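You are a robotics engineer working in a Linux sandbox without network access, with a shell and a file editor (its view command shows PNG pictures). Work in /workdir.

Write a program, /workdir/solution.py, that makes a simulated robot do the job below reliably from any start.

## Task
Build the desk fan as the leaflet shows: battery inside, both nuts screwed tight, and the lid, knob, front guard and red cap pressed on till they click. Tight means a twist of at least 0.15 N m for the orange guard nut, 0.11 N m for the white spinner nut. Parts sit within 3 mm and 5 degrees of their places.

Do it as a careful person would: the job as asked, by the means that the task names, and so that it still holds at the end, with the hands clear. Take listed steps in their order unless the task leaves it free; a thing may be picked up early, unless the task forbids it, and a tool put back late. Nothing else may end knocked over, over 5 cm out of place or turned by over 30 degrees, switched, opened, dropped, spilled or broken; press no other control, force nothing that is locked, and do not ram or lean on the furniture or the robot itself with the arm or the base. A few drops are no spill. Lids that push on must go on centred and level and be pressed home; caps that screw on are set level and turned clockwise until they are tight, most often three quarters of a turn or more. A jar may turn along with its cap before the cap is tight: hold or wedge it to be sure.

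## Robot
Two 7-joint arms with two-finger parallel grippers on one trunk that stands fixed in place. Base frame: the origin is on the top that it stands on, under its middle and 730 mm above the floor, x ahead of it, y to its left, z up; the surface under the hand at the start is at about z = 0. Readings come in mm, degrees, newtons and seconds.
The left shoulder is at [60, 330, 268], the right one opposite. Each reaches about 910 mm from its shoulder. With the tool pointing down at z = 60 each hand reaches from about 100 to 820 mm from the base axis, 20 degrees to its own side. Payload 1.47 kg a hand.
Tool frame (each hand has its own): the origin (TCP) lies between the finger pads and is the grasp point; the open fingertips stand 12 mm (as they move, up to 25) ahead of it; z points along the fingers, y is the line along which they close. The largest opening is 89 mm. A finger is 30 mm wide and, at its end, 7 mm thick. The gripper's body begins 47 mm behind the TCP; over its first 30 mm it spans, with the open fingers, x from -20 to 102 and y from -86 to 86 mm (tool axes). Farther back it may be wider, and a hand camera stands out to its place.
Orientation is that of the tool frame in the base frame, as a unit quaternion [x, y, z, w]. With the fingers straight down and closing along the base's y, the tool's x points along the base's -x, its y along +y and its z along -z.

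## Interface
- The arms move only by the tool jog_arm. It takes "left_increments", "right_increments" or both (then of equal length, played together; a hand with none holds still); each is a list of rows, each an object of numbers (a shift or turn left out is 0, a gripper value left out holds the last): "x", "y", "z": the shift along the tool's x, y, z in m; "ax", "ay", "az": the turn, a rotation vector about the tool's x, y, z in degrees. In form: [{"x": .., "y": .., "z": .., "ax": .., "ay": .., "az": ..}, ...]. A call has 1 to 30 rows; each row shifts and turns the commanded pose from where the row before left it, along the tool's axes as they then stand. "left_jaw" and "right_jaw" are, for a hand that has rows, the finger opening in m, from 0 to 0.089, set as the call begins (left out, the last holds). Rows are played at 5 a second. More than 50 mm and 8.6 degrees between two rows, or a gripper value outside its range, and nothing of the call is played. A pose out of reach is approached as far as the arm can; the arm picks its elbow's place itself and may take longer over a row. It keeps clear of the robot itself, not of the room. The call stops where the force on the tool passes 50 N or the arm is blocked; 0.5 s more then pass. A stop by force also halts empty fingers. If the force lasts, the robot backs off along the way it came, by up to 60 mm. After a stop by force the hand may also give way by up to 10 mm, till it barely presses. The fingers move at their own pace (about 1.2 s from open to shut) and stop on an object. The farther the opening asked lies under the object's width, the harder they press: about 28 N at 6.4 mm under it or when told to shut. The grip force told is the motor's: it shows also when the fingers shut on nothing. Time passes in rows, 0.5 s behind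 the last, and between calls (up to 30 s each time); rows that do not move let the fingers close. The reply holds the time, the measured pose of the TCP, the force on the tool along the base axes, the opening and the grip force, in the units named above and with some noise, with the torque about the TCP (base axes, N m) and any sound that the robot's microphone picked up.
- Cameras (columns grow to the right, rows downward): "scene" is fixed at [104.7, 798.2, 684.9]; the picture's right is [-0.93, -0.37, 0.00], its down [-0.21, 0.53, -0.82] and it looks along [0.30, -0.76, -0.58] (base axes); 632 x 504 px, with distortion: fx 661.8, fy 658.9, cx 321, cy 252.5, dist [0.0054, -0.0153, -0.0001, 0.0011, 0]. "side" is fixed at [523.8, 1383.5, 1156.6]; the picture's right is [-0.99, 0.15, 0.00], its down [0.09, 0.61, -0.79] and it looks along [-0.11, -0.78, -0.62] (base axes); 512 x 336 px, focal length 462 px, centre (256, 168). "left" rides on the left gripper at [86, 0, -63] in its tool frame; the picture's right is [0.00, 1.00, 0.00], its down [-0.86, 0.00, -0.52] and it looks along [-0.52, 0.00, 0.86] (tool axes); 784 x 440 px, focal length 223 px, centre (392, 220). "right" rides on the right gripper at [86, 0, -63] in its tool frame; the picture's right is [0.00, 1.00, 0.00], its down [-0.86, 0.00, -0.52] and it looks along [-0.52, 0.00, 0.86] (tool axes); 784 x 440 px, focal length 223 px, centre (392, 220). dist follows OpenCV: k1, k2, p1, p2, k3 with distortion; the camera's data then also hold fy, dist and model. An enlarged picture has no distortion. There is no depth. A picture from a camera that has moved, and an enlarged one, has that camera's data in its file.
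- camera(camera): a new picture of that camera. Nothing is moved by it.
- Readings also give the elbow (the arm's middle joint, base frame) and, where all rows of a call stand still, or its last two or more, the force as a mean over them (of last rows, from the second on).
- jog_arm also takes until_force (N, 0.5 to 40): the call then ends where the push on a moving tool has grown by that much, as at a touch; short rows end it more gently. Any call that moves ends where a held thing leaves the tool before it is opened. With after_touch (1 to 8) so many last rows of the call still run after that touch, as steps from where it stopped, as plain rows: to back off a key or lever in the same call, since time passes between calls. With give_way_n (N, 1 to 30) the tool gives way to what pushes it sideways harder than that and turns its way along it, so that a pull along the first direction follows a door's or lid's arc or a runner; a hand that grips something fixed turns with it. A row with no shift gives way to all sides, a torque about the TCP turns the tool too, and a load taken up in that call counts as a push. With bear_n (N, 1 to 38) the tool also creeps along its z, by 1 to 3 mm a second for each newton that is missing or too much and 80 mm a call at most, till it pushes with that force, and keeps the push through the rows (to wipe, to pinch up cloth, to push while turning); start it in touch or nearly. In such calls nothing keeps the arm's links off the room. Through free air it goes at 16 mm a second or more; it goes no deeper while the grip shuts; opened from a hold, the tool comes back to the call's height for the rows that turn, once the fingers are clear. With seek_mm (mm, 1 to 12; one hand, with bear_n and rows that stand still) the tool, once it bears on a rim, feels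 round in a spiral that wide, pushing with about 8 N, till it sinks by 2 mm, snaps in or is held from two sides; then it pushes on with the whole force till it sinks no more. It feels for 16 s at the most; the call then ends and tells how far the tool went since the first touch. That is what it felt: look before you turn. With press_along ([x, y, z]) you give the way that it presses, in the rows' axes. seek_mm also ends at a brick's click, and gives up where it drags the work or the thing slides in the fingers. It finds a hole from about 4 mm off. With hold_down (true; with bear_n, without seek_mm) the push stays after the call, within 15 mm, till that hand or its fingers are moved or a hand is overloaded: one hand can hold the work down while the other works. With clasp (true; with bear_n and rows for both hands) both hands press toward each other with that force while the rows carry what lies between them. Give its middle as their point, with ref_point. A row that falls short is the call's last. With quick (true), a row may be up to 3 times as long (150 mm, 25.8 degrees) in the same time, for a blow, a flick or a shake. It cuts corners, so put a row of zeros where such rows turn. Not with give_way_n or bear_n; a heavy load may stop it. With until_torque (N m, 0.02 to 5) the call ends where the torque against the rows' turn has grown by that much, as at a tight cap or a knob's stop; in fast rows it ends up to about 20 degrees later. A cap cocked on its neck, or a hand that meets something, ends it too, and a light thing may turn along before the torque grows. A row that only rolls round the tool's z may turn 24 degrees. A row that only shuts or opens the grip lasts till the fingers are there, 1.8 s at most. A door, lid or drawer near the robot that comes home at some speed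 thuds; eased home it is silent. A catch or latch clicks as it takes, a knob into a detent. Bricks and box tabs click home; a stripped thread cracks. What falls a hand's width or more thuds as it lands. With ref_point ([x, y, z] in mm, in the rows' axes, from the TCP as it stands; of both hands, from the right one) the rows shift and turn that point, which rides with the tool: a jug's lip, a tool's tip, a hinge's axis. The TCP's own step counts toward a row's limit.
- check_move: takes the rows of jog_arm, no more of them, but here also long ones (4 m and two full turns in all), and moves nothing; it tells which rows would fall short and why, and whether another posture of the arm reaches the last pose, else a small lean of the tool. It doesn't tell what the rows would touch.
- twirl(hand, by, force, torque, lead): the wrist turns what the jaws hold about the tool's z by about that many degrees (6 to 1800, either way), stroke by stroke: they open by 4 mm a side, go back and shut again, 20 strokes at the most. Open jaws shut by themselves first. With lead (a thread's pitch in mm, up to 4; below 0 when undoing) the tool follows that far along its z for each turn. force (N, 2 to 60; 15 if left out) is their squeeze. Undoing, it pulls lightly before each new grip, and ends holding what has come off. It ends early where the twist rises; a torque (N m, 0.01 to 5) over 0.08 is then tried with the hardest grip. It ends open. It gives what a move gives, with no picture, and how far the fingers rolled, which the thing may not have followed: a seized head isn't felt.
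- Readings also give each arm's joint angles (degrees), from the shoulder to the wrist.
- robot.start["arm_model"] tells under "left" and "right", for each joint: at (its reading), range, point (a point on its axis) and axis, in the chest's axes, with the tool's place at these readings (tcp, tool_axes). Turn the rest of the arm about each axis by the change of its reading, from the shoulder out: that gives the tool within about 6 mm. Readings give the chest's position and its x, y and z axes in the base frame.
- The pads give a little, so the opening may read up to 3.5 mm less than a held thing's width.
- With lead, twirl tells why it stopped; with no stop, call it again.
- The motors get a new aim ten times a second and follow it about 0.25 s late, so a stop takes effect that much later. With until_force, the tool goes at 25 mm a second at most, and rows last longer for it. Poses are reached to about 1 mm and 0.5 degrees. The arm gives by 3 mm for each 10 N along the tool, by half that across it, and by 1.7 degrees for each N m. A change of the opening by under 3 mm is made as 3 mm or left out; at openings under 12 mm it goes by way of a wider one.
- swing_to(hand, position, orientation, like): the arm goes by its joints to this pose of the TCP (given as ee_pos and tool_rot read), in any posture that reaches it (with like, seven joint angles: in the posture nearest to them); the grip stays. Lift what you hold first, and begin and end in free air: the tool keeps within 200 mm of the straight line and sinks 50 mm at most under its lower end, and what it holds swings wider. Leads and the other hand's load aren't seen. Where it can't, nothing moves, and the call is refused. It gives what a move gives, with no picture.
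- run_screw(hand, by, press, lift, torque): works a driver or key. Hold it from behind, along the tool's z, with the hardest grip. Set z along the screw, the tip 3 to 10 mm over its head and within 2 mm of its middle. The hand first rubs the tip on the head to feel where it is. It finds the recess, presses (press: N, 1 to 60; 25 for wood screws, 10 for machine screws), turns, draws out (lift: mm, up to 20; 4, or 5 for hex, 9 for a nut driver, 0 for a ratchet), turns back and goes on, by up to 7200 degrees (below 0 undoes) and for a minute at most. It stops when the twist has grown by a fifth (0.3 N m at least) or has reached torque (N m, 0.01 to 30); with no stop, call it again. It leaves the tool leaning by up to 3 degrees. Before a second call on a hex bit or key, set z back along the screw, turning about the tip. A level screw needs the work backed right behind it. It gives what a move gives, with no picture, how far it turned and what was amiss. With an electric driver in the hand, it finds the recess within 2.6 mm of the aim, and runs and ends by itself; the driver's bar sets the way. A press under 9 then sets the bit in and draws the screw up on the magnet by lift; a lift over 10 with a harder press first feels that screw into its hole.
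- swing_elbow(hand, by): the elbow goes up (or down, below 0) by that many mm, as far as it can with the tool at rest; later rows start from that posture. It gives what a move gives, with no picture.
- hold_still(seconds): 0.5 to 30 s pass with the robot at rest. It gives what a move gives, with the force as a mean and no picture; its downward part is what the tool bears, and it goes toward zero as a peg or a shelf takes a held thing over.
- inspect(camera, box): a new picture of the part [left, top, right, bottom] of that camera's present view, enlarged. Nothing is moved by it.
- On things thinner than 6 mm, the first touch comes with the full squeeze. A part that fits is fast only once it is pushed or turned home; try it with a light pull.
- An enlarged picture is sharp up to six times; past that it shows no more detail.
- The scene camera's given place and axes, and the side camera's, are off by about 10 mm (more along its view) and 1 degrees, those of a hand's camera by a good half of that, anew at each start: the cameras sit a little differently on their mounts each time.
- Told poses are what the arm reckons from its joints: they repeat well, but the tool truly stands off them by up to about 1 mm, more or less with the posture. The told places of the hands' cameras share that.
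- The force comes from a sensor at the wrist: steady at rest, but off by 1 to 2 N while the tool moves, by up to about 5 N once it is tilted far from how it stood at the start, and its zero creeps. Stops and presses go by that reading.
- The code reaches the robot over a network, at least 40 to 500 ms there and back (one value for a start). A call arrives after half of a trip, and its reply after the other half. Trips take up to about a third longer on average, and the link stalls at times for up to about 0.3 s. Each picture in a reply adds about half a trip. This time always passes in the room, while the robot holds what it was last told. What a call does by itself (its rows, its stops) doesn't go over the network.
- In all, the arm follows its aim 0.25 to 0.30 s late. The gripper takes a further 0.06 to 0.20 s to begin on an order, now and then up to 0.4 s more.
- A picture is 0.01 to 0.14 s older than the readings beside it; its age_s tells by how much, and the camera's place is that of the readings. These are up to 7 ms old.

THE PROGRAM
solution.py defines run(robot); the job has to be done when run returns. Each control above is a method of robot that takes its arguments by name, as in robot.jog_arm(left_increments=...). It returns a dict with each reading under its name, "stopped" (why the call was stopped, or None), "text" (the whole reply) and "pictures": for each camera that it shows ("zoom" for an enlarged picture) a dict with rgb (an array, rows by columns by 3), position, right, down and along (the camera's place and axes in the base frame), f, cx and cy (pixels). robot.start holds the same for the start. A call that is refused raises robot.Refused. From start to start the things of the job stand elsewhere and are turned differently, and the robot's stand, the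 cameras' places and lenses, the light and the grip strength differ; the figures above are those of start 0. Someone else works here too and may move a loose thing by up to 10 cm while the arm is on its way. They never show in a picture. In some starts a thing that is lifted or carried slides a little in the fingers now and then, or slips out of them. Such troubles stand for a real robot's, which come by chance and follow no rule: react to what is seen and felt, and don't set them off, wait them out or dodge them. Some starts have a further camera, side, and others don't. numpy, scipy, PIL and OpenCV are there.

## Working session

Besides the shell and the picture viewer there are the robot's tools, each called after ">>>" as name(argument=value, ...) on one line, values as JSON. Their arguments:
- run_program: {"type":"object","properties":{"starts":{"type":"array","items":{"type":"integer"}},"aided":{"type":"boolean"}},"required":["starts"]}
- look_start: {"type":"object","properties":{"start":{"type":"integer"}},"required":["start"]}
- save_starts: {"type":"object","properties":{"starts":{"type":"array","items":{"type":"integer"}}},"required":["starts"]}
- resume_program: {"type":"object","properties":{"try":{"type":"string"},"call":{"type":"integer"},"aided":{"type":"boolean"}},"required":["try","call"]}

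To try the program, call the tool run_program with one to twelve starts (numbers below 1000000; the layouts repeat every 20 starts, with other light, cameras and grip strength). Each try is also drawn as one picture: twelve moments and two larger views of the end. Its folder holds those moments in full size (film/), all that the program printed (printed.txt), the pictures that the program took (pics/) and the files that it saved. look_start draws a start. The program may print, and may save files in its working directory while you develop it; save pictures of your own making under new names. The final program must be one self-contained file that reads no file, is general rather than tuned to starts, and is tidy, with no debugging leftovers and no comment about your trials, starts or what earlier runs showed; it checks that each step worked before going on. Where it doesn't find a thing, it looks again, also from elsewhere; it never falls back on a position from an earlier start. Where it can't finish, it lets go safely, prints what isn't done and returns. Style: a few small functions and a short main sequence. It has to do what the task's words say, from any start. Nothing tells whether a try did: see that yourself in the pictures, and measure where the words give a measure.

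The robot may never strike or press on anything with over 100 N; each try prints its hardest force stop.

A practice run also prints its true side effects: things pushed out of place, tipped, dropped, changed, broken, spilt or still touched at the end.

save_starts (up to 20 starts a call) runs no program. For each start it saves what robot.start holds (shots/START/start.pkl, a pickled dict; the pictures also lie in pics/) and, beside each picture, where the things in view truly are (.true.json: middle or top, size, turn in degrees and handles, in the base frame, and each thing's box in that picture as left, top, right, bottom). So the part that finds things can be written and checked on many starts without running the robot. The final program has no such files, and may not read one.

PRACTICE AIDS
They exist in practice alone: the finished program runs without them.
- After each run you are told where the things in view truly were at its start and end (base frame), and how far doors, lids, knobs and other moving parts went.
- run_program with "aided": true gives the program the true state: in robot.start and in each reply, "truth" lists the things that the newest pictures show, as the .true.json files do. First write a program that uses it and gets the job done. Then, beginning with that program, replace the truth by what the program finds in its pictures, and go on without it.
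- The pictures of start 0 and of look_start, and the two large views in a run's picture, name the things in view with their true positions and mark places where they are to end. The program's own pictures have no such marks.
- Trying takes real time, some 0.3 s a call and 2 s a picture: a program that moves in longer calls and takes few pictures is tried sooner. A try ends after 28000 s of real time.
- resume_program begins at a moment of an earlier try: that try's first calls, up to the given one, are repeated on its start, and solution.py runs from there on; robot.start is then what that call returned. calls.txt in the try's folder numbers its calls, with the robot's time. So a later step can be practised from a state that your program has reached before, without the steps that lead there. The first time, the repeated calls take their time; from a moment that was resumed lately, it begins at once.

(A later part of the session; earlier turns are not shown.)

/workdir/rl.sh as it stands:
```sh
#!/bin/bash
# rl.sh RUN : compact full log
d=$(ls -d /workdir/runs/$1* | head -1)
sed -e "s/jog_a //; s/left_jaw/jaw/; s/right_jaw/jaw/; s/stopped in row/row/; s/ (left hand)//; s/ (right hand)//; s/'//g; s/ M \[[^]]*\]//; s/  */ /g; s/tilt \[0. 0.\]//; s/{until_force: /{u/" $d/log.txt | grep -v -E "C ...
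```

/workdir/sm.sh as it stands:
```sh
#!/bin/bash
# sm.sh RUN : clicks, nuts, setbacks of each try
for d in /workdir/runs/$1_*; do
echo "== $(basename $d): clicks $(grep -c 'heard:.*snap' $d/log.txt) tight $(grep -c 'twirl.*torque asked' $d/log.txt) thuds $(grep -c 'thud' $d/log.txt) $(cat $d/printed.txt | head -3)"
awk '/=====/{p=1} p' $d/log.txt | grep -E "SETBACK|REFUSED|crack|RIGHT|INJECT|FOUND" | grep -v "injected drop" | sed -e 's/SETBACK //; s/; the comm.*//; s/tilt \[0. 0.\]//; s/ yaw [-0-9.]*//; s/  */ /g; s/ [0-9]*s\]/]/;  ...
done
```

```bash
cd /workdir && for f in runs/022_start24 runs/022_start28 runs/028_start22 runs/030_start21; do grep -m1 "leant" $f/log.txt | cut -c1-330; done; for d in runs/025_* runs/03[12]_*; do awk -v d=$d '/=====/{p=$NF} / grasp /{ if ($NF<-1) printf "%s:%s ", p, $NF} END{print d}' $d/log.txt; done
```

```text
[368   898s] jog_a r {'right_jaw': 0.052} -> [221.6, -309.5, 89.6] y-164.4 t0.3 j7 42 w 52.1 0.1 F [-0.2, 0.1, 0.0] M [0.01, -0.03, -0.01] stopped in row 9 (right hand): the arm was blocked ['the right upper arm leant on something, up to 58 N', 'hardest press of base, trunk or arm so far: 58 N', 'stops so far: 1']
[155   283s] jog_a r {'right_jaw': 0.041} -> [212.0, -342.2, 93.6] y179.9 t0.6 j7 40 w 40.8 0.0 F [0.2, -0.1, -0.2] M [0.01, 0.06, 0.0] stopped in row 8 (right hand): the arm was blocked (forearm on something outside) ['the right forearm leant on something, up to 87 N', 'hardest press of base, trunk or arm so far: 45 N', 'stops 
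[182   989s] jog_a r  -> [242.7, -301.0, 46.6] y120.7 t60.9 j [13, 170, 164] el [23, -247, 552] w 17.2 1.7 F [-0.8, 0.5, 12.8] M [-0.08, -0.28, 0.16]  ['the right forearm leant on something, up to 29 N']
[234   358s] jog_a l  -> [591.4, 107.4, 263.8] y-161.6 t22.7 j [42, 51, 41] el [289, 276, 450] w 26.4 0.1 F [0.4, -0.1, 0.6] M [0.02, 0.04, -0.03] stopped in row 3 (left hand): the arm was blocked (hand on something outside) ['the left wrist leant on something, up to 58 N', 'hardest press of base, trunk or arm so far: 58 N', 'st
runs/025_start32
runs/025_start33
battery:-14.734729235877523 runs/025_start34
runs/025_start35
runs/025_start36
runs/025_start37
runs/025_start38
runs/025_start39
runs/025_start41
runs/025_start43
runs/025_start46
runs/025_start48
nut:-15.3 runs/031_start20
nut:-15.4 nut:-11.7 nut:-7.0 runs/031_start21
nut:-15.3 nut:-7.8 nut:-10.2 nut:-11.0 nut:-11.3 runs/031_start22
nut:-15.4 nut:-6.4 nut:-12.0 nut:-11.7 runs/031_start23
battery:-8.0 nut:-15.1 nut:-4.2 runs/031_start24
nut:-15.2 nut:-6.1 cap:-7.0 runs/031_start25
nut:-25.6 nut:-9.5 nut:-11.8 nut:-4.0 nut:-9.0 runs/031_start26
nut:-15.0 nut:-9.2 nut:-3.4 runs/031_start27
nut:-15.0 nut:-4.4 runs/032_start21
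battery:-3.7 battery:-3.7 battery:-8.7 battery:-13.3 battery:-5.7 battery:-12.2 battery:-3.5 battery:-4.5 runs/032_start22
battery:-6.0 nut:-15.0 nut:-15.5 nut:-15.5 nut:-15.5 nut:-15.5 nut:-15.5 nut:-15.5 nut:-15.6 runs/032_start23
battery:-7.8 nut:-15.2 nut:-8.6 runs/032_start24
nut:-15.3 nut:-15.5 nut:-15.6 nut:-15.5 nut:-15.8 nut:-15.7 nut:-15.6 nut:-15.5 runs/032_start26
battery:-9.4 battery:-11.8 battery:-7.1 battery:-2.9 battery:-6.5 battery:-6.0 runs/032_start28
nut:-15.0 nut:-7.1 nut:-7.6 nut:-7.6 nut:-7.6 nut:-7.8 nut:-7.7 nut:-7.7 runs/032_start29
nut:-15.1 nut:-5.8 runs/032_start30
nut:-15.4 nut:-15.5 nut:-15.5 nut:-15.5 nut:-15.6 nut:-15.6 nut:-15.5 nut:-15.6 runs/032_start31
battery:-15.3 battery:-16.8 battery:-12.0 battery:-15.1 battery:-16.0 runs/032_start32
```

```bash
cd /workdir && grep -n -B3 -A2 "room -15" runs/032_start21/log.txt | cut -c1-200; grep -n "grasp" runs/025_start32/log.txt | cut -c1-160; grep -n "grasp" runs/032_start21/log.txt | cut -c1-160
```

```text
469-[366   704s] jog_a r {'right_jaw': 0.058} -> [405.4, -95.1, 190.4] y-134.8 t8.4 j [-1, 124, -9] el [96, -301, 562] w 58.0 0.0 F [0.5, 0.3, 0.1] M [-0.03, 0.06, 0.0]  
470-[367   704s]    fit guard nut  [ 399.57 -102.26  117.76] yaw 135.1 tilt [0. 0.] q 0.96 moved [ 0.2  -0.13  0.  ] T [399.0, -102.0, 124.0] 45.0 0
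471-[367   704s] seat [-0.97  0.53  5.56] 0.0
472:[367   704s] grasp [ 399.57 -102.26  145.2 ] yaw -179.9 tilt [0. 0.] room -15.0
473-[368   707s] jog_a r {'right_jaw': 0.058} -> [399.8, -101.7, 189.8] y-179.7 t0.5 j [-10, 134, 30] el [54, -311, 565] w 58.0 0.0 F [0.3, 0.2, -0.1] M [-0.02, 0.04, -0.01]  
474-[369   707s]    fit guard nut  [ 399.39 -102.1   117.76] yaw 135.1 tilt [0. 0.] q 0.96 moved [-0.18  0.16  0.  ] T [399.0, -102.0, 124.0] 45.0 0
53:[ 70   139s] grasp [385.25 134.48  40.53] yaw 180.0 tilt [-0.01 -8.  ] room 17.716751555599515
87:[ 98   199s] grasp [ 223.54 -152.88   39.42] yaw -90.0 tilt [0. 0.] room 53.85036831319323
134:[139   281s] grasp [ 215.91 -238.58   34.16] yaw -135.0 tilt [-5.66  5.66] room 24.432192489276698
184:[183   369s] grasp [325.95 208.48  59.55] yaw 150.0 tilt [0. 0.] room 47.641803106393155
227:[219   443s] grasp [ 324.32 -138.82   31.8 ] yaw 105.0 tilt [7.73 2.07] room 10.996151224791449
274:[259   675s] grasp [245.93 169.37  44.27] yaw -118.2 tilt [0. 0.] room 49.996862530956214
310:[289   736s] grasp [ 400.21 -138.77   33.2 ] yaw 120.0 tilt [6.93 4.  ] room 17.83365103256534
357:[329   970s] grasp [ 365.5  -282.98   74.94] yaw -165.0 tilt [0. 0.] room 100.98560276661026
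382:[351  1013s] grasp [ 365.47 -281.42   74.94] yaw -165.0 tilt [0. 0.] room 100.98523304850053
430:[393  1093s] grasp [ 219.46 -311.49   38.64] yaw 180.0 tilt [ 0. 15.] room 77.01553660605073
76:[ 69   140s] grasp [432.55  31.16  41.18] yaw -180.0 tilt [ 0. -8.] room 16.7
77:[ 69   140s] grasp [432.55  31.16  41.18] yaw -180.0 tilt [ 0. -8.] room 16.7
130:[ 94   178s] grasp [405.68  26.01  49.36] yaw 111.2 tilt [-7.46 -2.9 ] room 19.4
163:[120   261s] grasp [339.48 408.14  35.6 ] yaw -124.5 tilt [0. 0.] room 101.8
164:[120   261s] grasp [339.48 408.14  35.6 ] yaw -124.5 tilt [0. 0.] room 101.8
211:[159   336s] grasp [ 271.89 -256.25   39.42] yaw -89.8 tilt [0. 0.] room 48.2
271:[210   422s] grasp [ 263.54 -339.92   36.39] yaw -120.0 tilt [-6.93  4.  ] room 29.6
304:[232   460s] grasp [ 271.01 -323.58   34.42] yaw 180.0 tilt [0. 0.] room 38.7
329:[244   487s] grasp [ 276.54 -228.7    34.73] yaw -90.0 tilt [0. 0.] room 31.3
376:[285   565s] grasp [436.36 261.72  59.55] yaw 165.0 tilt [0. 0.] room 59.2
428:[328   641s] grasp [ 371.6  -241.77   31.8 ] yaw 90.0 tilt [ 8. -0.] room 14.4
472:[367   704s] grasp [ 399.57 -102.26  145.2 ] yaw -179.9 tilt [0. 0.] room -15.0
492:[382   893s] grasp [293.3   66.56  44.27] yaw -118.8 tilt [0. 0.] room 50.2
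530:[414   954s] grasp [ 448.63 -241.41   33.  ] yaw 120.0 tilt [6.93 4.  ] room 19.7
663:[479  1102s] grasp [ 399.27 -102.87  188.87] yaw -135.0 tilt [ 1.48 -0.85] room -4.4
683:[494  1274s] grasp [ 414.35 -385.96   74.94] yaw 165.0 tilt [0. 0.] room 101.9
714:[514  1306s] grasp [ 414.06 -386.62   74.94] yaw 165.0 tilt [0. 0.] room 102.2
760:[554  1374s] grasp [ 262.29 -412.79   36.88] yaw 180.0 tilt [0. 0.] room 42.4
796:[576  1423s] grasp [275.84  38.16  36.37] yaw 75.0 tilt [0. 0.] room 34.5
```

```bash
cd /workdir && ./build.sh e_work.py
```

```text
1037 ../solution.py
```

>>> run_program(starts=[40,42,44,45,47,49,50,51,52,53,54,55])

```text
start 40: the program ran to its end; ended at 1052 s after 409 calls; force stops 0; side effects: none; picture: runs/033_start40/film.png
truly, at the start (base frame, mm): desk fan base middle [334.0, -50.0, 85.0], turned -90.0 degrees; green battery pack middle [439.0, 85.0, 14.0], turned 0.0 degrees; white rear guard middle [418.0, 232.0, 24.0], turned -90.0 degrees; blue fan blade middle [290.0, 111.0, 15.0], turned -120.0 degrees; grey battery lid middle [274.0, -202.0, 14.0], turned -90.0 degrees; yellow speed knob middle [264.0, -290.0, 13.0], turned -90.0 degrees; orange guard nut middle [374.0, -185.0, 11.0], turned -90.0 degrees; white spinner nut middle [449.0, -185.0, 15.0], turned -90.0 degrees; blue rimmed front guard middle [416.0, -332.0, 33.0], turned -90.0 degrees; red centre cap middle [264.0, -360.0, 13.0], turned -90.0 degrees; black parts tray middle [364.0, -50.0, 4.0], turned -90.0 degrees; fan leaflet middle [632.0, 278.0, 133.0], turned -89.0 degrees
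truly, at the end (base frame, mm): desk fan base middle [335.0, -49.0, 85.0], turned -90.0 degrees; green battery pack middle [274.0, -27.0, 23.0], turned -90.0 degrees; white rear guard middle [403.0, -49.0, 129.0], turned -119.0 degrees; blue fan blade middle [412.0, -42.0, 143.0], turned 41.0 degrees; grey battery lid middle [273.0, -27.0, 43.0], turned -90.0 degrees; yellow speed knob middle [273.0, -101.0, 47.0], turned -60.0 degrees; orange guard nut middle [402.0, -49.0, 119.0], turned 36.0 degrees; white spinner nut middle [402.0, -49.0, 164.0], turned 17.0 degrees; blue rimmed front guard middle [403.0, -49.0, 171.0], turned -45.0 degrees; red centre cap middle [403.0, -49.0, 201.0], turned -45.0 degrees; fan leaflet middle [632.0, 278.0, 133.0], turned -89.0 degrees

start 42: the program ran to its end; ended at 1204 s after 463 calls; force stops 0; side effects: none; picture: runs/033_start42/film.png
truly, at the start (base frame, mm): desk fan base middle [332.0, -52.0, 85.0], turned -90.0 degrees; green battery pack middle [437.0, 84.0, 14.0], turned 0.0 degrees; white rear guard middle [416.0, 231.0, 24.0], turned -90.0 degrees; blue fan blade middle [288.0, 109.0, 15.0], turned -120.0 degrees; grey battery lid middle [273.0, -204.0, 14.0], turned -90.0 degrees; yellow speed knob middle [263.0, -292.0, 13.0], turned -90.0 degrees; orange guard nut middle [373.0, -186.0, 11.0], turned -90.0 degrees; white spinner nut middle [448.0, -186.0, 15.0], turned -90.0 degrees; blue rimmed front guard middle [415.0, -333.0, 33.0], turned -90.0 degrees; red centre cap middle [263.0, -362.0, 13.0], turned -90.0 degrees; black parts tray middle [362.0, -51.0, 4.0], turned -90.0 degrees; fan leaflet middle [635.0, 275.0, 133.0], turned -89.0 degrees
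truly, at the end (base frame, mm): desk fan base middle [334.0, -50.0, 85.0], turned -90.0 degrees; green battery pack middle [272.0, -28.0, 23.0], turned -90.0 degrees; white rear guard middle [402.0, -50.0, 129.0], turned -118.0 degrees; blue fan blade middle [393.0, -44.0, 143.0], turned 142.0 degrees; grey battery lid middle [272.0, -28.0, 43.0], turned -90.0 degrees; yellow speed knob middle [272.0, -102.0, 47.0], turned -58.0 degrees; orange guard nut middle [401.0, -51.0, 119.0], turned -17.0 degrees; white spinner nut middle [401.0, -51.0, 164.0], turned 43.0 degrees; blue rimmed front guard middle [402.0, -50.0, 171.0], turned -49.0 degrees; red centre cap middle [402.0, -50.0, 201.0], turned -45.0 degrees; fan leaflet middle [635.0, 275.0, 133.0], turned -89.0 degrees

start 44: the program ran to its end; ended at 520 s after 276 calls; force stops 0; side effects: none; picture: runs/033_start44/film.png
truly, at the start (base frame, mm): desk fan base middle [282.0, -2.0, 85.0], turned -90.0 degrees; green battery pack middle [438.0, 94.0, 14.0], turned 84.0 degrees; white rear guard middle [367.0, 280.0, 24.0], turned -90.0 degrees; blue fan blade middle [239.0, 158.0, 15.0], turned -120.0 degrees; grey battery lid middle [223.0, -154.0, 14.0], turned -90.0 degrees; yellow speed knob middle [213.0, -242.0, 13.0], turned -90.0 degrees; orange guard nut middle [323.0, -137.0, 11.0], turned -90.0 degrees; white spinner nut middle [398.0, -137.0, 15.0], turned -90.0 degrees; blue rimmed front guard middle [365.0, -284.0, 33.0], turned -90.0 degrees; red centre cap middle [213.0, -312.0, 13.0], turned -90.0 degrees; black parts tray middle [313.0, -2.0, 4.0], turned -90.0 degrees; fan leaflet middle [576.0, 365.0, 133.0], turned -90.0 degrees
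truly, at the end (base frame, mm): desk fan base middle [283.0, -2.0, 85.0], turned -90.0 degrees; green battery pack middle [222.0, 21.0, 23.0], turned 90.0 degrees; white rear guard middle [364.0, 10.0, 141.0], turned -121.0 degrees; blue fan blade middle [239.0, 158.0, 15.0], turned -120.0 degrees; grey battery lid middle [221.0, 20.0, 43.0], turned -90.0 degrees; yellow speed knob middle [221.0, -54.0, 47.0], turned -50.0 degrees; orange guard nut middle [323.0, -137.0, 11.0], turned -90.0 degrees; white spinner nut middle [398.0, -137.0, 15.0], turned -90.0 degrees; blue rimmed front guard middle [365.0, -284.0, 33.0], turned -90.0 degrees; red centre cap middle [213.0, -312.0, 13.0], turned -90.0 degrees; fan leaflet middle [576.0, 365.0, 133.0], turned -90.0 degrees
Not done: rear guard, guard nut, blade, spinner nut, front guard, red cap, because the rear guard was not found.

start 45: the program ran to its end; ended at 1029 s after 414 calls; force stops 0; side effects: none; picture: runs/033_start45/film.png
truly, at the start (base frame, mm): desk fan base middle [285.0, -70.0, 85.0], turned -91.0 degrees; green battery pack middle [392.0, 64.0, 14.0], turned -1.0 degrees; white rear guard middle [373.0, 212.0, 24.0], turned -91.0 degrees; blue fan blade middle [243.0, 92.0, 15.0], turned -121.0 degrees; grey battery lid middle [224.0, -221.0, 14.0], turned -91.0 degrees; yellow speed knob middle [213.0, -309.0, 13.0], turned -91.0 degrees; orange guard nut middle [324.0, -205.0, 11.0], turned -91.0 degrees; white spinner nut middle [399.0, -206.0, 15.0], turned -91.0 degrees; blue rimmed front guard middle [365.0, -352.0, 33.0], turned -91.0 degrees; red centre cap middle [213.0, -379.0, 13.0], turned -91.0 degrees; black parts tray middle [316.0, -70.0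, 4.0], turned -91.0 degrees; fan leaflet middle [581.0, 260.0, 133.0], turned -90.0 degrees
truly, at the end (base frame, mm): desk fan base middle [287.0, -70.0, 85.0], turned -92.0 degrees; green battery pack middle [227.0, -47.0, 23.0], turned -92.0 degrees; white rear guard middle [355.0, -73.0, 129.0], turned -122.0 degrees; blue fan blade middle [362.0, -65.0, 143.0], turned 54.0 degrees; grey battery lid middle [227.0, -46.0, 43.0], turned -92.0 degrees; yellow speed knob middle [224.0, -120.0, 47.0], turned -3.0 degrees; orange guard nut middle [355.0, -73.0, 119.0], turned 30.0 degrees; white spinner nut middle [355.0, -73.0, 164.0], turned 26.0 degrees; blue rimmed front guard middle [355.0, -73.0, 171.0], turned -46.0 degrees; red centre cap middle [355.0, -73.0, 201.0], turned -44.0 degrees; fan leaflet middle [581.0, 260.0, 133.0], turned -90.0 degrees

start 47: the program ran to its end; ended at 1316 s after 569 calls; force stops 0; side effects: none; picture: runs/033_start47/film.png
truly, at the start (base frame, mm): desk fan base middle [284.0, 0.0, 85.0], turned -90.0 degrees; green battery pack middle [389.0, 135.0, 14.0], turned 0.0 degrees; white rear guard middle [368.0, 282.0, 24.0], turned -90.0 degrees; blue fan blade middle [240.0, 161.0, 15.0], turned -120.0 degrees; grey battery lid middle [224.0, -152.0, 14.0], turned -90.0 degrees; yellow speed knob middle [214.0, -240.0, 13.0], turned -90.0 degrees; orange guard nut middle [324.0, -135.0, 11.0], turned -90.0 degrees; white spinner nut middle [399.0, -135.0, 15.0], turned -90.0 degrees; blue rimmed front guard middle [366.0, -282.0, 33.0], turned -90.0 degrees; red centre cap middle [214.0, -310.0, 13.0], turned -90.0 degrees; black parts tray middle [314.0, 0.0, 4.0], turned -90.0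 degrees; fan leaflet middle [581.0, 305.0, 133.0], turned -91.0 degrees
truly, at the end (base frame, mm): desk fan base middle [287.0, 1.0, 85.0], turned -88.0 degrees; green battery pack middle [224.0, 22.0, 23.0], turned -89.0 degrees; white rear guard middle [354.0, 3.0, 129.0], turned -122.0 degrees; blue fan blade middle [347.0, 11.0, 143.0], turned 136.0 degrees; grey battery lid middle [225.0, 21.0, 43.0], turned -88.0 degrees; yellow speed knob middle [227.0, -53.0, 47.0], turned -44.0 degrees; orange guard nut middle [354.0, 3.0, 119.0], turned 38.0 degrees; white spinner nut middle [354.0, 3.0, 164.0], turned 21.0 degrees; blue rimmed front guard middle [354.0, 3.0, 171.0], turned -59.0 degrees; red centre cap middle [354.0, 3.0, 201.0], turned -58.0 degrees; fan leaflet middle [581.0, 305.0, 133.0], turned -91.0 degrees

start 49: the program ran to its end; ended at 1861 s after 790 calls; force stops 0; side effects: none; picture: runs/033_start49/film.png
truly, at the start (base frame, mm): desk fan base middle [284.0, 0.0, 85.0], turned -90.0 degrees; green battery pack middle [389.0, 135.0, 14.0], turned 0.0 degrees; white rear guard middle [368.0, 282.0, 24.0], turned -90.0 degrees; blue fan blade middle [240.0, 161.0, 15.0], turned -120.0 degrees; grey battery lid middle [224.0, -152.0, 14.0], turned -90.0 degrees; yellow speed knob middle [214.0, -240.0, 13.0], turned -90.0 degrees; orange guard nut middle [324.0, -135.0, 11.0], turned -90.0 degrees; white spinner nut middle [399.0, -135.0, 15.0], turned -90.0 degrees; blue rimmed front guard middle [366.0, -282.0, 33.0], turned -90.0 degrees; red centre cap middle [214.0, -310.0, 13.0], turned -90.0 degrees; black parts tray middle [314.0, 0.0, 4.0], turned -90.0 degrees; fan leaflet middle [583.0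, 340.0, 133.0], turned -90.0 degrees
truly, at the end (base frame, mm): desk fan base middle [281.0, -3.0, 85.0], turned -90.0 degrees; green battery pack middle [220.0, 17.0, 23.0], turned -90.0 degrees; white rear guard middle [348.0, -3.0, 129.0], turned -120.0 degrees; blue fan blade middle [347.0, 8.0, 143.0], turned 102.0 degrees; grey battery lid middle [220.0, 18.0, 43.0], turned -90.0 degrees; yellow speed knob middle [220.0, -56.0, 47.0], turned -45.0 degrees; orange guard nut middle [349.0, -3.0, 119.0], turned 24.0 degrees; white spinner nut middle [349.0, -3.0, 164.0], turned 17.0 degrees; blue rimmed front guard middle [348.0, -3.0, 171.0], turned -59.0 degrees; red centre cap middle [348.0, -3.0, 201.0], turned -59.0 degrees; fan leaflet middle [583.0, 340.0, 133.0], turned -90.0 degrees

start 50: the program ran to its end; ended at 1272 s after 428 calls; force stops 0; side effects: none; picture: runs/033_start50/film.png
truly, at the start (base frame, mm): desk fan base middle [284.0, 0.0, 85.0], turned -90.0 degrees; green battery pack middle [389.0, 135.0, 14.0], turned 0.0 degrees; white rear guard middle [368.0, 282.0, 24.0], turned -90.0 degrees; blue fan blade middle [240.0, 161.0, 15.0], turned -120.0 degrees; grey battery lid middle [224.0, -152.0, 14.0], turned -90.0 degrees; yellow speed knob middle [214.0, -240.0, 13.0], turned -90.0 degrees; orange guard nut middle [324.0, -135.0, 11.0], turned -90.0 degrees; white spinner nut middle [399.0, -135.0, 15.0], turned -90.0 degrees; blue rimmed front guard middle [366.0, -282.0, 33.0], turned -90.0 degrees; red centre cap middle [214.0, -310.0, 13.0], turned -90.0 degrees; black parts tray middle [314.0, 0.0, 4.0], turned -90.0 degrees; fan leaflet middle [580.0, 322.0, 133.0], turned -90.0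 degrees
truly, at the end (base frame, mm): desk fan base middle [285.0, 2.0, 85.0], turned -90.0 degrees; green battery pack middle [223.0, 24.0, 23.0], turned -90.0 degrees; white rear guard middle [352.0, 1.0, 129.0], turned -101.0 degrees; blue fan blade middle [361.0, 9.0, 143.0], turned 47.0 degrees; grey battery lid middle [223.0, 24.0, 43.0], turned -90.0 degrees; yellow speed knob middle [223.0, -50.0, 47.0], turned -45.0 degrees; orange guard nut middle [352.0, 2.0, 119.0], turned 81.0 degrees; white spinner nut middle [352.0, 2.0, 164.0], turned 59.0 degrees; blue rimmed front guard middle [352.0, 1.0, 171.0], turned -60.0 degrees; red centre cap middle [352.0, 1.0, 201.0], turned -60.0 degrees; fan leaflet middle [580.0, 322.0, 133.0], turned -90.0 degrees

start 51: the program ran to its end; ended at 1217 s after 442 calls; force stops 0; side effects: none; picture: runs/033_start51/film.png
truly, at the start (base frame, mm): desk fan base middle [334.0, -100.0, 85.0], turned -90.0 degrees; green battery pack middle [439.0, 35.0, 14.0], turned 0.0 degrees; white rear guard middle [418.0, 182.0, 24.0], turned -90.0 degrees; blue fan blade middle [290.0, 61.0, 15.0], turned -120.0 degrees; grey battery lid middle [274.0, -252.0, 14.0], turned -90.0 degrees; yellow speed knob middle [264.0, -340.0, 13.0], turned -90.0 degrees; orange guard nut middle [374.0, -235.0, 11.0], turned -90.0 degrees; white spinner nut middle [449.0, -235.0, 15.0], turned -90.0 degrees; blue rimmed front guard middle [416.0, -382.0, 33.0], turned -90.0 degrees; red centre cap middle [264.0, -410.0, 13.0], turned -90.0 degrees; black parts tray middle [364.0, -100.0, 4.0], turned -90.0 degrees; fan leaflet middle [631.0, 210.0, 133.0], turned -90.0 degrees
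truly, at the end (base frame, mm): desk fan base middle [336.0, -100.0, 85.0], turned -90.0 degrees; green battery pack middle [275.0, -78.0, 23.0], turned -91.0 degrees; white rear guard middle [404.0, -101.0, 129.0], turned -119.0 degrees; blue fan blade middle [415.0, -102.0, 143.0], turned 0.0 degrees; grey battery lid middle [275.0, -77.0, 43.0], turned -90.0 degrees; yellow speed knob middle [274.0, -151.0, 47.0], turned -59.0 degrees; orange guard nut middle [404.0, -100.0, 119.0], turned 6.0 degrees; white spinner nut middle [404.0, -100.0, 164.0], turned 11.0 degrees; blue rimmed front guard middle [404.0, -101.0, 171.0], turned -44.0 degrees; red centre cap middle [404.0, -101.0, 201.0], turned -61.0 degrees; fan leaflet middle [631.0, 210.0, 133.0], turned -90.0 degrees; black parts tray middle [365.0, -100.0, 4.0], turned -90.0 degrees

start 52: the program ran to its end; ended at 1175 s after 509 calls; force stops 0; side effects: none; picture: runs/033_start52/film.png
truly, at the start (base frame, mm): desk fan base middle [284.0, 0.0, 85.0], turned -90.0 degrees; green battery pack middle [389.0, 135.0, 14.0], turned 0.0 degrees; white rear guard middle [368.0, 282.0, 24.0], turned -90.0 degrees; blue fan blade middle [240.0, 161.0, 15.0], turned -120.0 degrees; grey battery lid middle [224.0, -152.0, 14.0], turned -90.0 degrees; yellow speed knob middle [214.0, -240.0, 13.0], turned -90.0 degrees; orange guard nut middle [324.0, -135.0, 11.0], turned -90.0 degrees; white spinner nut middle [399.0, -135.0, 15.0], turned -90.0 degrees; blue rimmed front guard middle [366.0, -282.0, 33.0], turned -90.0 degrees; red centre cap middle [214.0, -310.0, 13.0], turned -90.0 degrees; black parts tray middle [314.0, 0.0, 4.0], turned -90.0 degrees; fan leaflet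 middle [581.0, 310.0, 133.0], turned -90.0 degrees
truly, at the end (base frame, mm): desk fan base middle [288.0, 1.0, 85.0], turned -92.0 degrees; green battery pack middle [228.0, 25.0, 23.0], turned -93.0 degrees; white rear guard middle [356.0, -1.0, 129.0], turned -112.0 degrees; blue fan blade middle [348.0, 6.0, 143.0], turned 140.0 degrees; grey battery lid middle [228.0, 25.0, 43.0], turned -92.0 degrees; yellow speed knob middle [225.0, -49.0, 47.0], turned -51.0 degrees; orange guard nut middle [356.0, -1.0, 119.0], turned 73.0 degrees; white spinner nut middle [356.0, -1.0, 164.0], turned 13.0 degrees; blue rimmed front guard middle [356.0, -1.0, 171.0], turned -61.0 degrees; red centre cap middle [356.0, -1.0, 201.0], turned -60.0 degrees; fan leaflet middle [581.0, 310.0, 133.0], turned -90.0 degrees

start 53: the program ran to its end; ended at 1261 s after 470 calls; force stops 0; side effects: none; picture: runs/033_start53/film.png
truly, at the start (base frame, mm): desk fan base middle [334.0, -100.0, 85.0], turned -90.0 degrees; green battery pack middle [439.0, 35.0, 14.0], turned 0.0 degrees; white rear guard middle [418.0, 182.0, 24.0], turned -90.0 degrees; blue fan blade middle [290.0, 61.0, 15.0], turned -120.0 degrees; grey battery lid middle [274.0, -252.0, 14.0], turned -90.0 degrees; yellow speed knob middle [264.0, -340.0, 13.0], turned -90.0 degrees; orange guard nut middle [374.0, -235.0, 11.0], turned -90.0 degrees; white spinner nut middle [449.0, -235.0, 15.0], turned -90.0 degrees; blue rimmed front guard middle [416.0, -382.0, 33.0], turned -90.0 degrees; red centre cap middle [264.0, -410.0, 13.0], turned -90.0 degrees; black parts tray middle [364.0, -100.0, 4.0], turned -90.0 degrees; fan leaflet middle [631.0, 210.0, 133.0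], turned -90.0 degrees
truly, at the end (base frame, mm): desk fan base middle [336.0, -100.0, 85.0], turned -91.0 degrees; green battery pack middle [275.0, -78.0, 23.0], turned -91.0 degrees; white rear guard middle [403.0, -101.0, 129.0], turned -125.0 degrees; blue fan blade middle [412.0, -95.0, 143.0], turned 41.0 degrees; grey battery lid middle [275.0, -78.0, 43.0], turned -91.0 degrees; yellow speed knob middle [274.0, -152.0, 47.0], turned 7.0 degrees; orange guard nut middle [404.0, -101.0, 119.0], turned 48.0 degrees; white spinner nut middle [404.0, -101.0, 164.0], turned 13.0 degrees; blue rimmed front guard middle [403.0, -101.0, 171.0], turned -44.0 degrees; red centre cap middle [403.0, -101.0, 201.0], turned -60.0 degrees; fan leaflet middle [631.0, 210.0, 133.0], turned -90.0 degrees; black parts tray middle [365.0, -99.0, 4.0], turned -90.0 degrees

start 54: the program ran to its end; ended at 2015 s after 815 calls; force stops 0; side effects: none; picture: runs/033_start54/film.png
truly, at the start (base frame, mm): desk fan base middle [284.0, 0.0, 85.0], turned -90.0 degrees; green battery pack middle [389.0, 135.0, 14.0], turned 0.0 degrees; white rear guard middle [368.0, 282.0, 24.0], turned -90.0 degrees; blue fan blade middle [240.0, 161.0, 15.0], turned -120.0 degrees; grey battery lid middle [224.0, -152.0, 14.0], turned -90.0 degrees; yellow speed knob middle [214.0, -240.0, 13.0], turned -90.0 degrees; orange guard nut middle [324.0, -135.0, 11.0], turned -90.0 degrees; white spinner nut middle [399.0, -135.0, 15.0], turned -90.0 degrees; blue rimmed front guard middle [366.0, -282.0, 33.0], turned -90.0 degrees; red centre cap middle [214.0, -310.0, 13.0], turned -90.0 degrees; black parts tray middle [314.0, 0.0, 4.0], turned -90.0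 degrees; fan leaflet middle [581.0, 310.0, 133.0], turned -90.0 degrees
truly, at the end (base frame, mm): desk fan base middle [287.0, -2.0, 85.0], turned -87.0 degrees; green battery pack middle [224.0, 17.0, 23.0], turned 93.0 degrees; white rear guard middle [354.0, 2.0, 129.0], turned -122.0 degrees; blue fan blade middle [365.0, 7.0, 143.0], turned 33.0 degrees; grey battery lid middle [225.0, 17.0, 43.0], turned -87.0 degrees; yellow speed knob middle [228.0, -57.0, 47.0], turned -44.0 degrees; orange guard nut middle [354.0, 1.0, 119.0], turned 30.0 degrees; white spinner nut middle [354.0, 1.0, 164.0], turned 65.0 degrees; blue rimmed front guard middle [354.0, 2.0, 171.0], turned -59.0 degrees; red centre cap middle [354.0, 2.0, 201.0], turned -59.0 degrees; fan leaflet middle [581.0, 310.0, 133.0], turned -90.0 degrees

start 55: the program ran to its end; ended at 1149 s after 448 calls; force stops 0; side effects: none; picture: runs/033_start55/film.png
truly, at the start (base frame, mm): desk fan base middle [284.0, 0.0, 85.0], turned -90.0 degrees; green battery pack middle [389.0, 135.0, 14.0], turned 0.0 degrees; white rear guard middle [368.0, 282.0, 24.0], turned -90.0 degrees; blue fan blade middle [240.0, 161.0, 15.0], turned -120.0 degrees; grey battery lid middle [224.0, -152.0, 14.0], turned -90.0 degrees; yellow speed knob middle [214.0, -240.0, 13.0], turned -90.0 degrees; orange guard nut middle [324.0, -135.0, 11.0], turned -90.0 degrees; white spinner nut middle [399.0, -135.0, 15.0], turned -90.0 degrees; blue rimmed front guard middle [366.0, -282.0, 33.0], turned -90.0 degrees; red centre cap middle [214.0, -310.0, 13.0], turned -90.0 degrees; black parts tray middle [314.0, 0.0, 4.0], turned -90.0 degrees; fan leaflet middle [581.0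, 310.0, 133.0], turned -90.0 degrees
truly, at the end (base frame, mm): desk fan base middle [284.0, 0.0, 85.0], turned -90.0 degrees; green battery pack middle [223.0, 23.0, 23.0], turned -91.0 degrees; white rear guard middle [351.0, -1.0, 129.0], turned -122.0 degrees; blue fan blade middle [343.0, 6.0, 143.0], turned 147.0 degrees; grey battery lid middle [223.0, 22.0, 43.0], turned -90.0 degrees; yellow speed knob middle [222.0, -52.0, 47.0], turned -46.0 degrees; orange guard nut middle [352.0, -1.0, 119.0], turned 26.0 degrees; white spinner nut middle [352.0, -1.0, 164.0], turned 16.0 degrees; blue rimmed front guard middle [351.0, -1.0, 171.0], turned -61.0 degrees; red centre cap middle [351.0, -1.0, 201.0], turned -45.0 degrees; fan leaflet middle [581.0, 310.0, 133.0], turned -90.0 degrees
```

```bash
cd /workdir && ./sm.sh 033
```

```text
== 033_start40: clicks 4 tight 2 thuds 0 
== 033_start42: clicks 4 tight 2 thuds 1 
[363] stopped in row 6 (right hand): the held thing left the tool
[366] FOUND front guard 0 [ 420.0 -327.2 4. ] 
== 033_start44: clicks 2 tight 0 thuds 0 Not done: rear guard, guard nut, blade, spinner nut, front guard, red cap, because the rear guard was not found.
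[ 80] stopped in row 5 (left hand): the held thing left the tool
[ 93] FOUND battery 0 [418.8 100.2 4. ] 
[130] stopped in row 5 (left hand): the held thing left the tool
[143] FOUND battery 0 [220.8 21.0 9.1] 
[144] FOUND blade 0 [244.7 168.3 4. ] 
[150] the fingers met something beside the battery
[160] FOUND battery 0 [220.8 20.1 12.1] 
[161] FOUND blade 0 [245.2 167.6 4. ] 
[260] the rear guard is not where it was expected
== 033_start45: clicks 4 tight 2 thuds 0 
== 033_start47: clicks 4 tight 2 thuds 1 
[ 73] the battery is not where it was expected
[ 82] FOUND battery 0 [420.4 104.7 4. ] 
[135] stopped in row 5 (right hand): the held thing left the tool
[148] FOUND lid 0 [215.2 -2.5 39.3] 
[310] the rear guard is not where it was expected
[319] FOUND rear guard 0 [368.4 281.3 4.7] 
[320] FOUND blade 0 [245.5 169.7 4. ] 
== 033_start49: clicks 4 tight 2 thuds 0 
[177] the battery did not go onto its seat
[186] FOUND battery 0 [388.9 135.6 4. ] 
[187] FOUND rear guard 0 [367.5 281.8 4. ] 
[188] FOUND blade 0 [246.2 169.4 4. ] 
[297] the battery did not go onto its seat
[306] FOUND battery 0 [390.5 136.0 4. ] 
[307] FOUND rear guard 0 [367.3 281.8 4. ] 
[308] FOUND blade 0 [245.9 169.4 4. ] 
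[407] the battery did not go onto its seat
[416] FOUND battery 0 [392.3 136.7 4. ] 
[417] FOUND rear guard 0 [367.3 282. 4. ] 
[418] FOUND blade 0 [246.0 169.5 4. ] 
== 033_start50: clicks 4 tight 2 thuds 0 
[185] the rear guard is not where it was expected
[194] FOUND rear guard 0 [336.0 283.3 4. ] 
[195] FOUND blade 0 [245.0 170.2 4. ] 
== 033_start51: clicks 4 tight 2 thuds 0 
== 033_start52: clicks 4 tight 2 thuds 0 
== 033_start53: clicks 4 tight 2 thuds 0 
== 033_start54: clicks 4 tight 2 thuds 1 
[ 73] the battery is not where it was expected
[ 82] FOUND battery 0 [371.1 111.0 4. ] 
[ 83] FOUND rear guard 0 [367.3 280.7 5.8] 
[ 84] FOUND blade 0 [246.0 169.9 4. ] 
[117] stopped in row 5 (left hand): the held thing left the tool
[127] FOUND battery 1 [410.7 164.2 4. ] 
[128] FOUND rear guard 0 [367. 281.0 5.4] 
[153] RIGHTED battery 1
[154] FOUND battery 2 [272.6 510.0 0. ] 
[154] the battery does not stand upright
[159] FOUND battery 2 [272.7 510.2 0. ] 
[196] RIGHTED battery 2
[197] FOUND battery 0 [274.3 509.6 0. ] 
[295] the battery did not go onto its seat
[304] FOUND battery 0 [275.6 514.2 0. ] 
[515] the rear guard is not where it was expected
[524] FOUND rear guard 0 [369.3 281.7 5.1 ] 
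[525] FOUND blade 0 [245.7 168.6 4. ] 
== 033_start55: clicks 4 tight 2 thuds 0 
[111] the lid is not where it was expected
[120] FOUND lid 0 [ 245.7 -174.1 4. ] 
[121] FOUND knob 0 [ 213.8 -240.7 4. ] 
[122] FOUND guard nut 0 [ 323.9 -135.4 4. ] 
[123] FOUND front guard 0 [ 366.0 -282.7 4. ] 
[295] the blade is not where it was expected
[304] FOUND blade 0 [351.4 -1.0 131.9] 
```

```bash
cd /workdir && ./rl.sh 033_start44 244 280 170 | grep -v posture; echo; ./rl.sh 033_start47 303 311 170; echo; ./rl.sh 033_start54 508 516 170
```

```text
[244 446s] r -> [221.2, -54.1, 79.0] y-120.0 t0.1 j [-13, 158, 0] el [56, -342, 565] w 0.0 22.1 F [-6.9, -11.8, 29.8] [heard: snap]
[245 448s] r -> [221.1, -54.3, 80.0] y-120.0 t0.3 j [-13, 159, 0] el [55, -344, 565] w 0.0 18.4 F [-0.4, -0.4, 0.3] 
[246 450s] r {jaw: 0.041} -> [221.1, -55.5, 110.4] y-120.0 t0.2 j [-18, 157, 0] el [41, -368, 563] w 40.8 0.0 F [-0.5, -0.4, 0.0] 
[246 450s] ===== rear guard
[246 450s] seat [ 17.1 282.01 -105.4 ] 0.0
[247 452s] r -> [220.2, -55.3, 270.3] y-119.9 t0.2 j [-31, 139, 1] el [10, -425, 546] w 40.8 0.1 F [-0.3, -0.3, 0.1] 
[248 457s] r -> [318.7, -420.1, 289.4] y89.8 t0.3 j [-43, 142, 82] el [-101, -346, 518] w 40.8 0.0 F [-0.6, -0.4, 0.1] 
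[248 457s] grasp [388.72 361.3 59.55] yaw 165.0  room 58.8
[249 461s] l {jaw: 0.018} -> [388.7, 361.9, 269.4] y165.1 t0.4 j [-30, 137, -11] el [-36, 379, 546] w 17.6 0.0 F [0.4, -0.4, -0.4] 
[250 464s] l {jaw: 0.018} -> [389.8, 361.0, 105.2] y165.1 t0.5 j [-16, 155, -13] el [32, 361, 563] w 17.6 0.2 F [0.4, -0.6, -0.6] 
[251 464s] fit rear guard [367.24 279.92 4.7 ] yaw 0.0  q 0.99 moved [ 0.26 -0.24 0.7 ]
[252 467s] l {u6} -> [388.9, 361.1, 76.9] y165.1 t0.3 j [-11, 156, -15] el [58, 354, 565] w 17.6 0.2 F [0.5, -0.3, -0.4] 
[253 470s] l {u4.5} -> [388.7, 360.8, 60.0] y165.1 t0.3 j [-8, 157, -15] el [76, 348, 565] w 17.6 0.0 F [0.4, -0.3, -0.4] 
[254 470s] fit rear guard [367.34 279.7 4.7 ] yaw 0.0  q 0.96 moved [ 0.1 -0.21 0. ]
[255 473s] l {jaw: 0.0} -> [388.8, 360.8, 60.0] y165.1 t0.3 j [-8, 157, -15] el [76, 348, 565] w 3.2 25.4 F [0.6, -0.4, -0.3] 
[256 476s] l {u4.5} -> [388.9, 361.0, 89.6] y165.1 t0.3 j [-13, 156, -13] el [47, 357, 564] w 3.2 25.2 F [0.4, -0.3, -0.9] 
[257 476s] held rear guard [365.25 280.92 33.2 ] yaw 0.0 tilt [-0. -0.] q 0.97 moved [-2.2 1.35 -1.51]
[258 478s] l -> [388.9, 360.3, 270.6] y165.1 t0.4 j [-30, 136, -10] el [-36, 379, 546] w 3.2 24.8 F [0.2, -0.5, -1.1] 
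[259 481s] l -> [410.2, 56.0, 269.9] y134.7 t0.4 j [-6, 117, -7] el [75, 317, 565] w 2.0 23.8 F [0.6, -0.5, -0.9] 
[260 481s] held rear guard [351.55 0.51 200.08] yaw -30.3 tilt [-0.17 -0.29] q 0.38 moved [ 1.9 1.87 -13.28]
[260 481s] setback the rear guard is not where it was expected
[260 481s] SETBACK the rear guard is not where it was expected
[261 483s] swing l {hand: left, by: 250} -> [410.2, 56.1, 269.9] y134.7 t0.4 j [-6, 117, -7] el [75, 317, 565] w 2.0 24.3 F [0.7, -0.6, -0.8] [left hand out of reach, app
[262 485s] l {jaw: 0.012} -> [409.3, 55.6, 269.9] y134.7 t0.4 j [-6, 117, -7] el [75, 317, 565] w 12.0 0.0 F [0.4, -0.5, -0.3] 
[263 485s] fit rear guard [378.26 253.55 57.78] yaw 0.0 tilt [-39.04 -0.01] q 0.42 moved [ 10.91 -26.16 53.78]
[264 491s] l -> [283.3, -1.4, 289.5] y0.5 t0.2 j [-15, 123, -123] el [46, 353, 564] w 12.0 0.2 F [0.5, -0.5, -0.3] 
[266 494s] l -> [282.4, 197.5, 289.7] y-0.1 t0.5 j [-45, 143, -140] el [-47, 466, 510] w 12.0 0.0 F [0.5, -0.3, -0.4] 
[268 500s] l -> [297.6, 198.1, 289.9] y180.0 t0.3 j [-45, 141, 12] el [-113, 307, 509] w 12.0 0.0 F [0.6, -0.2, -0.3] 
[270 503s] l -> [296.9, -2.1, 289.5] y180.0 t0.2 j [-23, 120, 39] el [-20, 284, 551] w 12.0 0.0 F [0.5, -0.4, -0.3] 
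[272 509s] l -> [281.8, -121.1, 289.9] y0.1 t0.2 j [7, 101, -112] el [115, 272, 555] w 12.0 0.0 F [0.6, -0.3, -0.2] 
[274 515s] l -> [297.5, -122.4, 289.9] y179.8 t0.3 j [8, 99, 65] el [116, 264, 553] w 12.0 0.2 F [0.5, -0.4, -0.3] 
[276 520s] l -> [317.9, 420.0, 288.5] y-89.8 t0.4 j [-42, 142, 75] el [-94, 302, 522] w 12.0 0.0 F [0.4, -0.6, 0.0] 
[276 520s] END real 679

[303 543s] l -> [409.6, 60.2, 166.8] y136.2 t4.4 j [-3, 132, -1] el [91, 310, 563] w 3.2 25.4 F [-1.4, -2.1, -0.9] 
[304 544s] l {u6} -> [408.0, 58.3, 170.4] y135.9 t4.8 j [-3, 132, -1] el [90, 311, 564] w 2.9 24.8 F [0.9, 0.8, 0.5] 
[305 546s] l {u6} -> [407.9, 58.7, 169.9] y136.2 t4.4 j [-3, 131, -1] el [91, 310, 563] w 2.9 24.9 F [2.7, 1.7, 0.9] 
[306 548s] l {u6} -> [407.4, 58.5, 170.3] y136.3 t4.8 j [-4, 132, 0] el [89, 311, 564] w 2.9 24.9 F [5.3, 3.3, 1.6] 
[307 549s] l {u6} -> [407.6, 58.1, 170.1] y136.2 t4.7 j [-4, 132, 0] el [90, 311, 564] w 2.9 24.1 F [5.7, 3.5, 2.5] 
[308 551s] l {u6} -> [407.9, 58.0, 170.2] y135.9 t4.2 j [-3, 131, -1] el [91, 310, 563] w 2.9 24.9 F [7.4, 4.0, 2.4] 
[309 552s] l {u4.5} -> [408.0, 58.4, 168.3] y136.3 t4.5 j [-3, 132, -1] el [91, 310, 563] w 3.2 24.4 F [0.2, 0.6, 0.5] row 4: TOUCH 
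[310 552s] held rear guard [352.5 1.02 111.13] yaw -29.0 tilt [-0.03 0. ] q 0.57 moved [ 2.06 1.84 -4.93]
[310 552s] setback the rear guard is not where it was expected
[310 552s] SETBACK the rear guard is not where it was expected
[311 555s] swing l {hand: left, by: 250} -> [408.0, 58.4, 168.3] y136.3 t4.5 j [-3, 132, -1] el [91, 310, 563] w 3.2 25.0 F [0.0, 0.5, 0.3] [left hand out of reach, appro

[508 1073s] held rear guard [351.39 -1.84 110.84] yaw -28.6 tilt [ 1.08 -1.66] q 0.85 moved [ 1.76 -0.83 -3.4 ]
[508 1073s] seat [2.05 0.43 1.44] 3.4
[509 1077s] l -> [407.0, 56.2, 175.6] y136.1 t8.2 j [-10, 136, -10] el [52, 290, 563] w 3.2 24.4 F [-2.8, -0.9, -0.7] 
[510 1079s] l {u6} -> [407.5, 55.5, 173.6] y135.9 t7.4 j [-9, 135, -11] el [57, 291, 563] w 3.2 25.1 F [0.8, 2.0, 0.2] 
[511 1081s] l {u6} -> [407.1, 55.4, 173.9] y135.9 t7.1 j [-9, 135, -12] el [57, 292, 563] w 3.2 25.3 F [1.4, 2.6, 0.6] 
[512 1082s] l {u6} -> [407.2, 54.7, 173.5] y135.2 t7.2 j [-8, 135, -12] el [58, 292, 563] w 3.2 24.6 F [1.8, 2.6, 0.3] 
[513 1084s] l {u6} -> [406.9, 54.8, 173.4] y135.7 t7.4 j [-9, 135, -12] el [57, 291, 563] w 3.2 24.5 F [2.0, 4.0, 0.1] 
[514 1086s] l {u4.5} -> [408.4, 55.1, 169.3] y135.7 t7.6 j [-8, 136, -11] el [61, 292, 563] w 3.2 25.0 F [2.0, 3.1, -0.1] row 5: TOUCH 
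[515 1086s] held rear guard [352.5 -1.24 111.61] yaw -29.1 tilt [-0.1 -0.29] q 0.55 moved [ 1.78 2.72 -3.19]
[515 1086s] setback the rear guard is not where it was expected
[515 1086s] SETBACK the rear guard is not where it was expected
[516 1089s] swing l {hand: left, by: 250} -> [408.3, 55.0, 169.5] y135.9 t7.6 j [-8, 136, -11] el [60, 292, 563] w 3.2 25.4 F [3.3, 4.7, 1.0] [left hand out of reach, app
```

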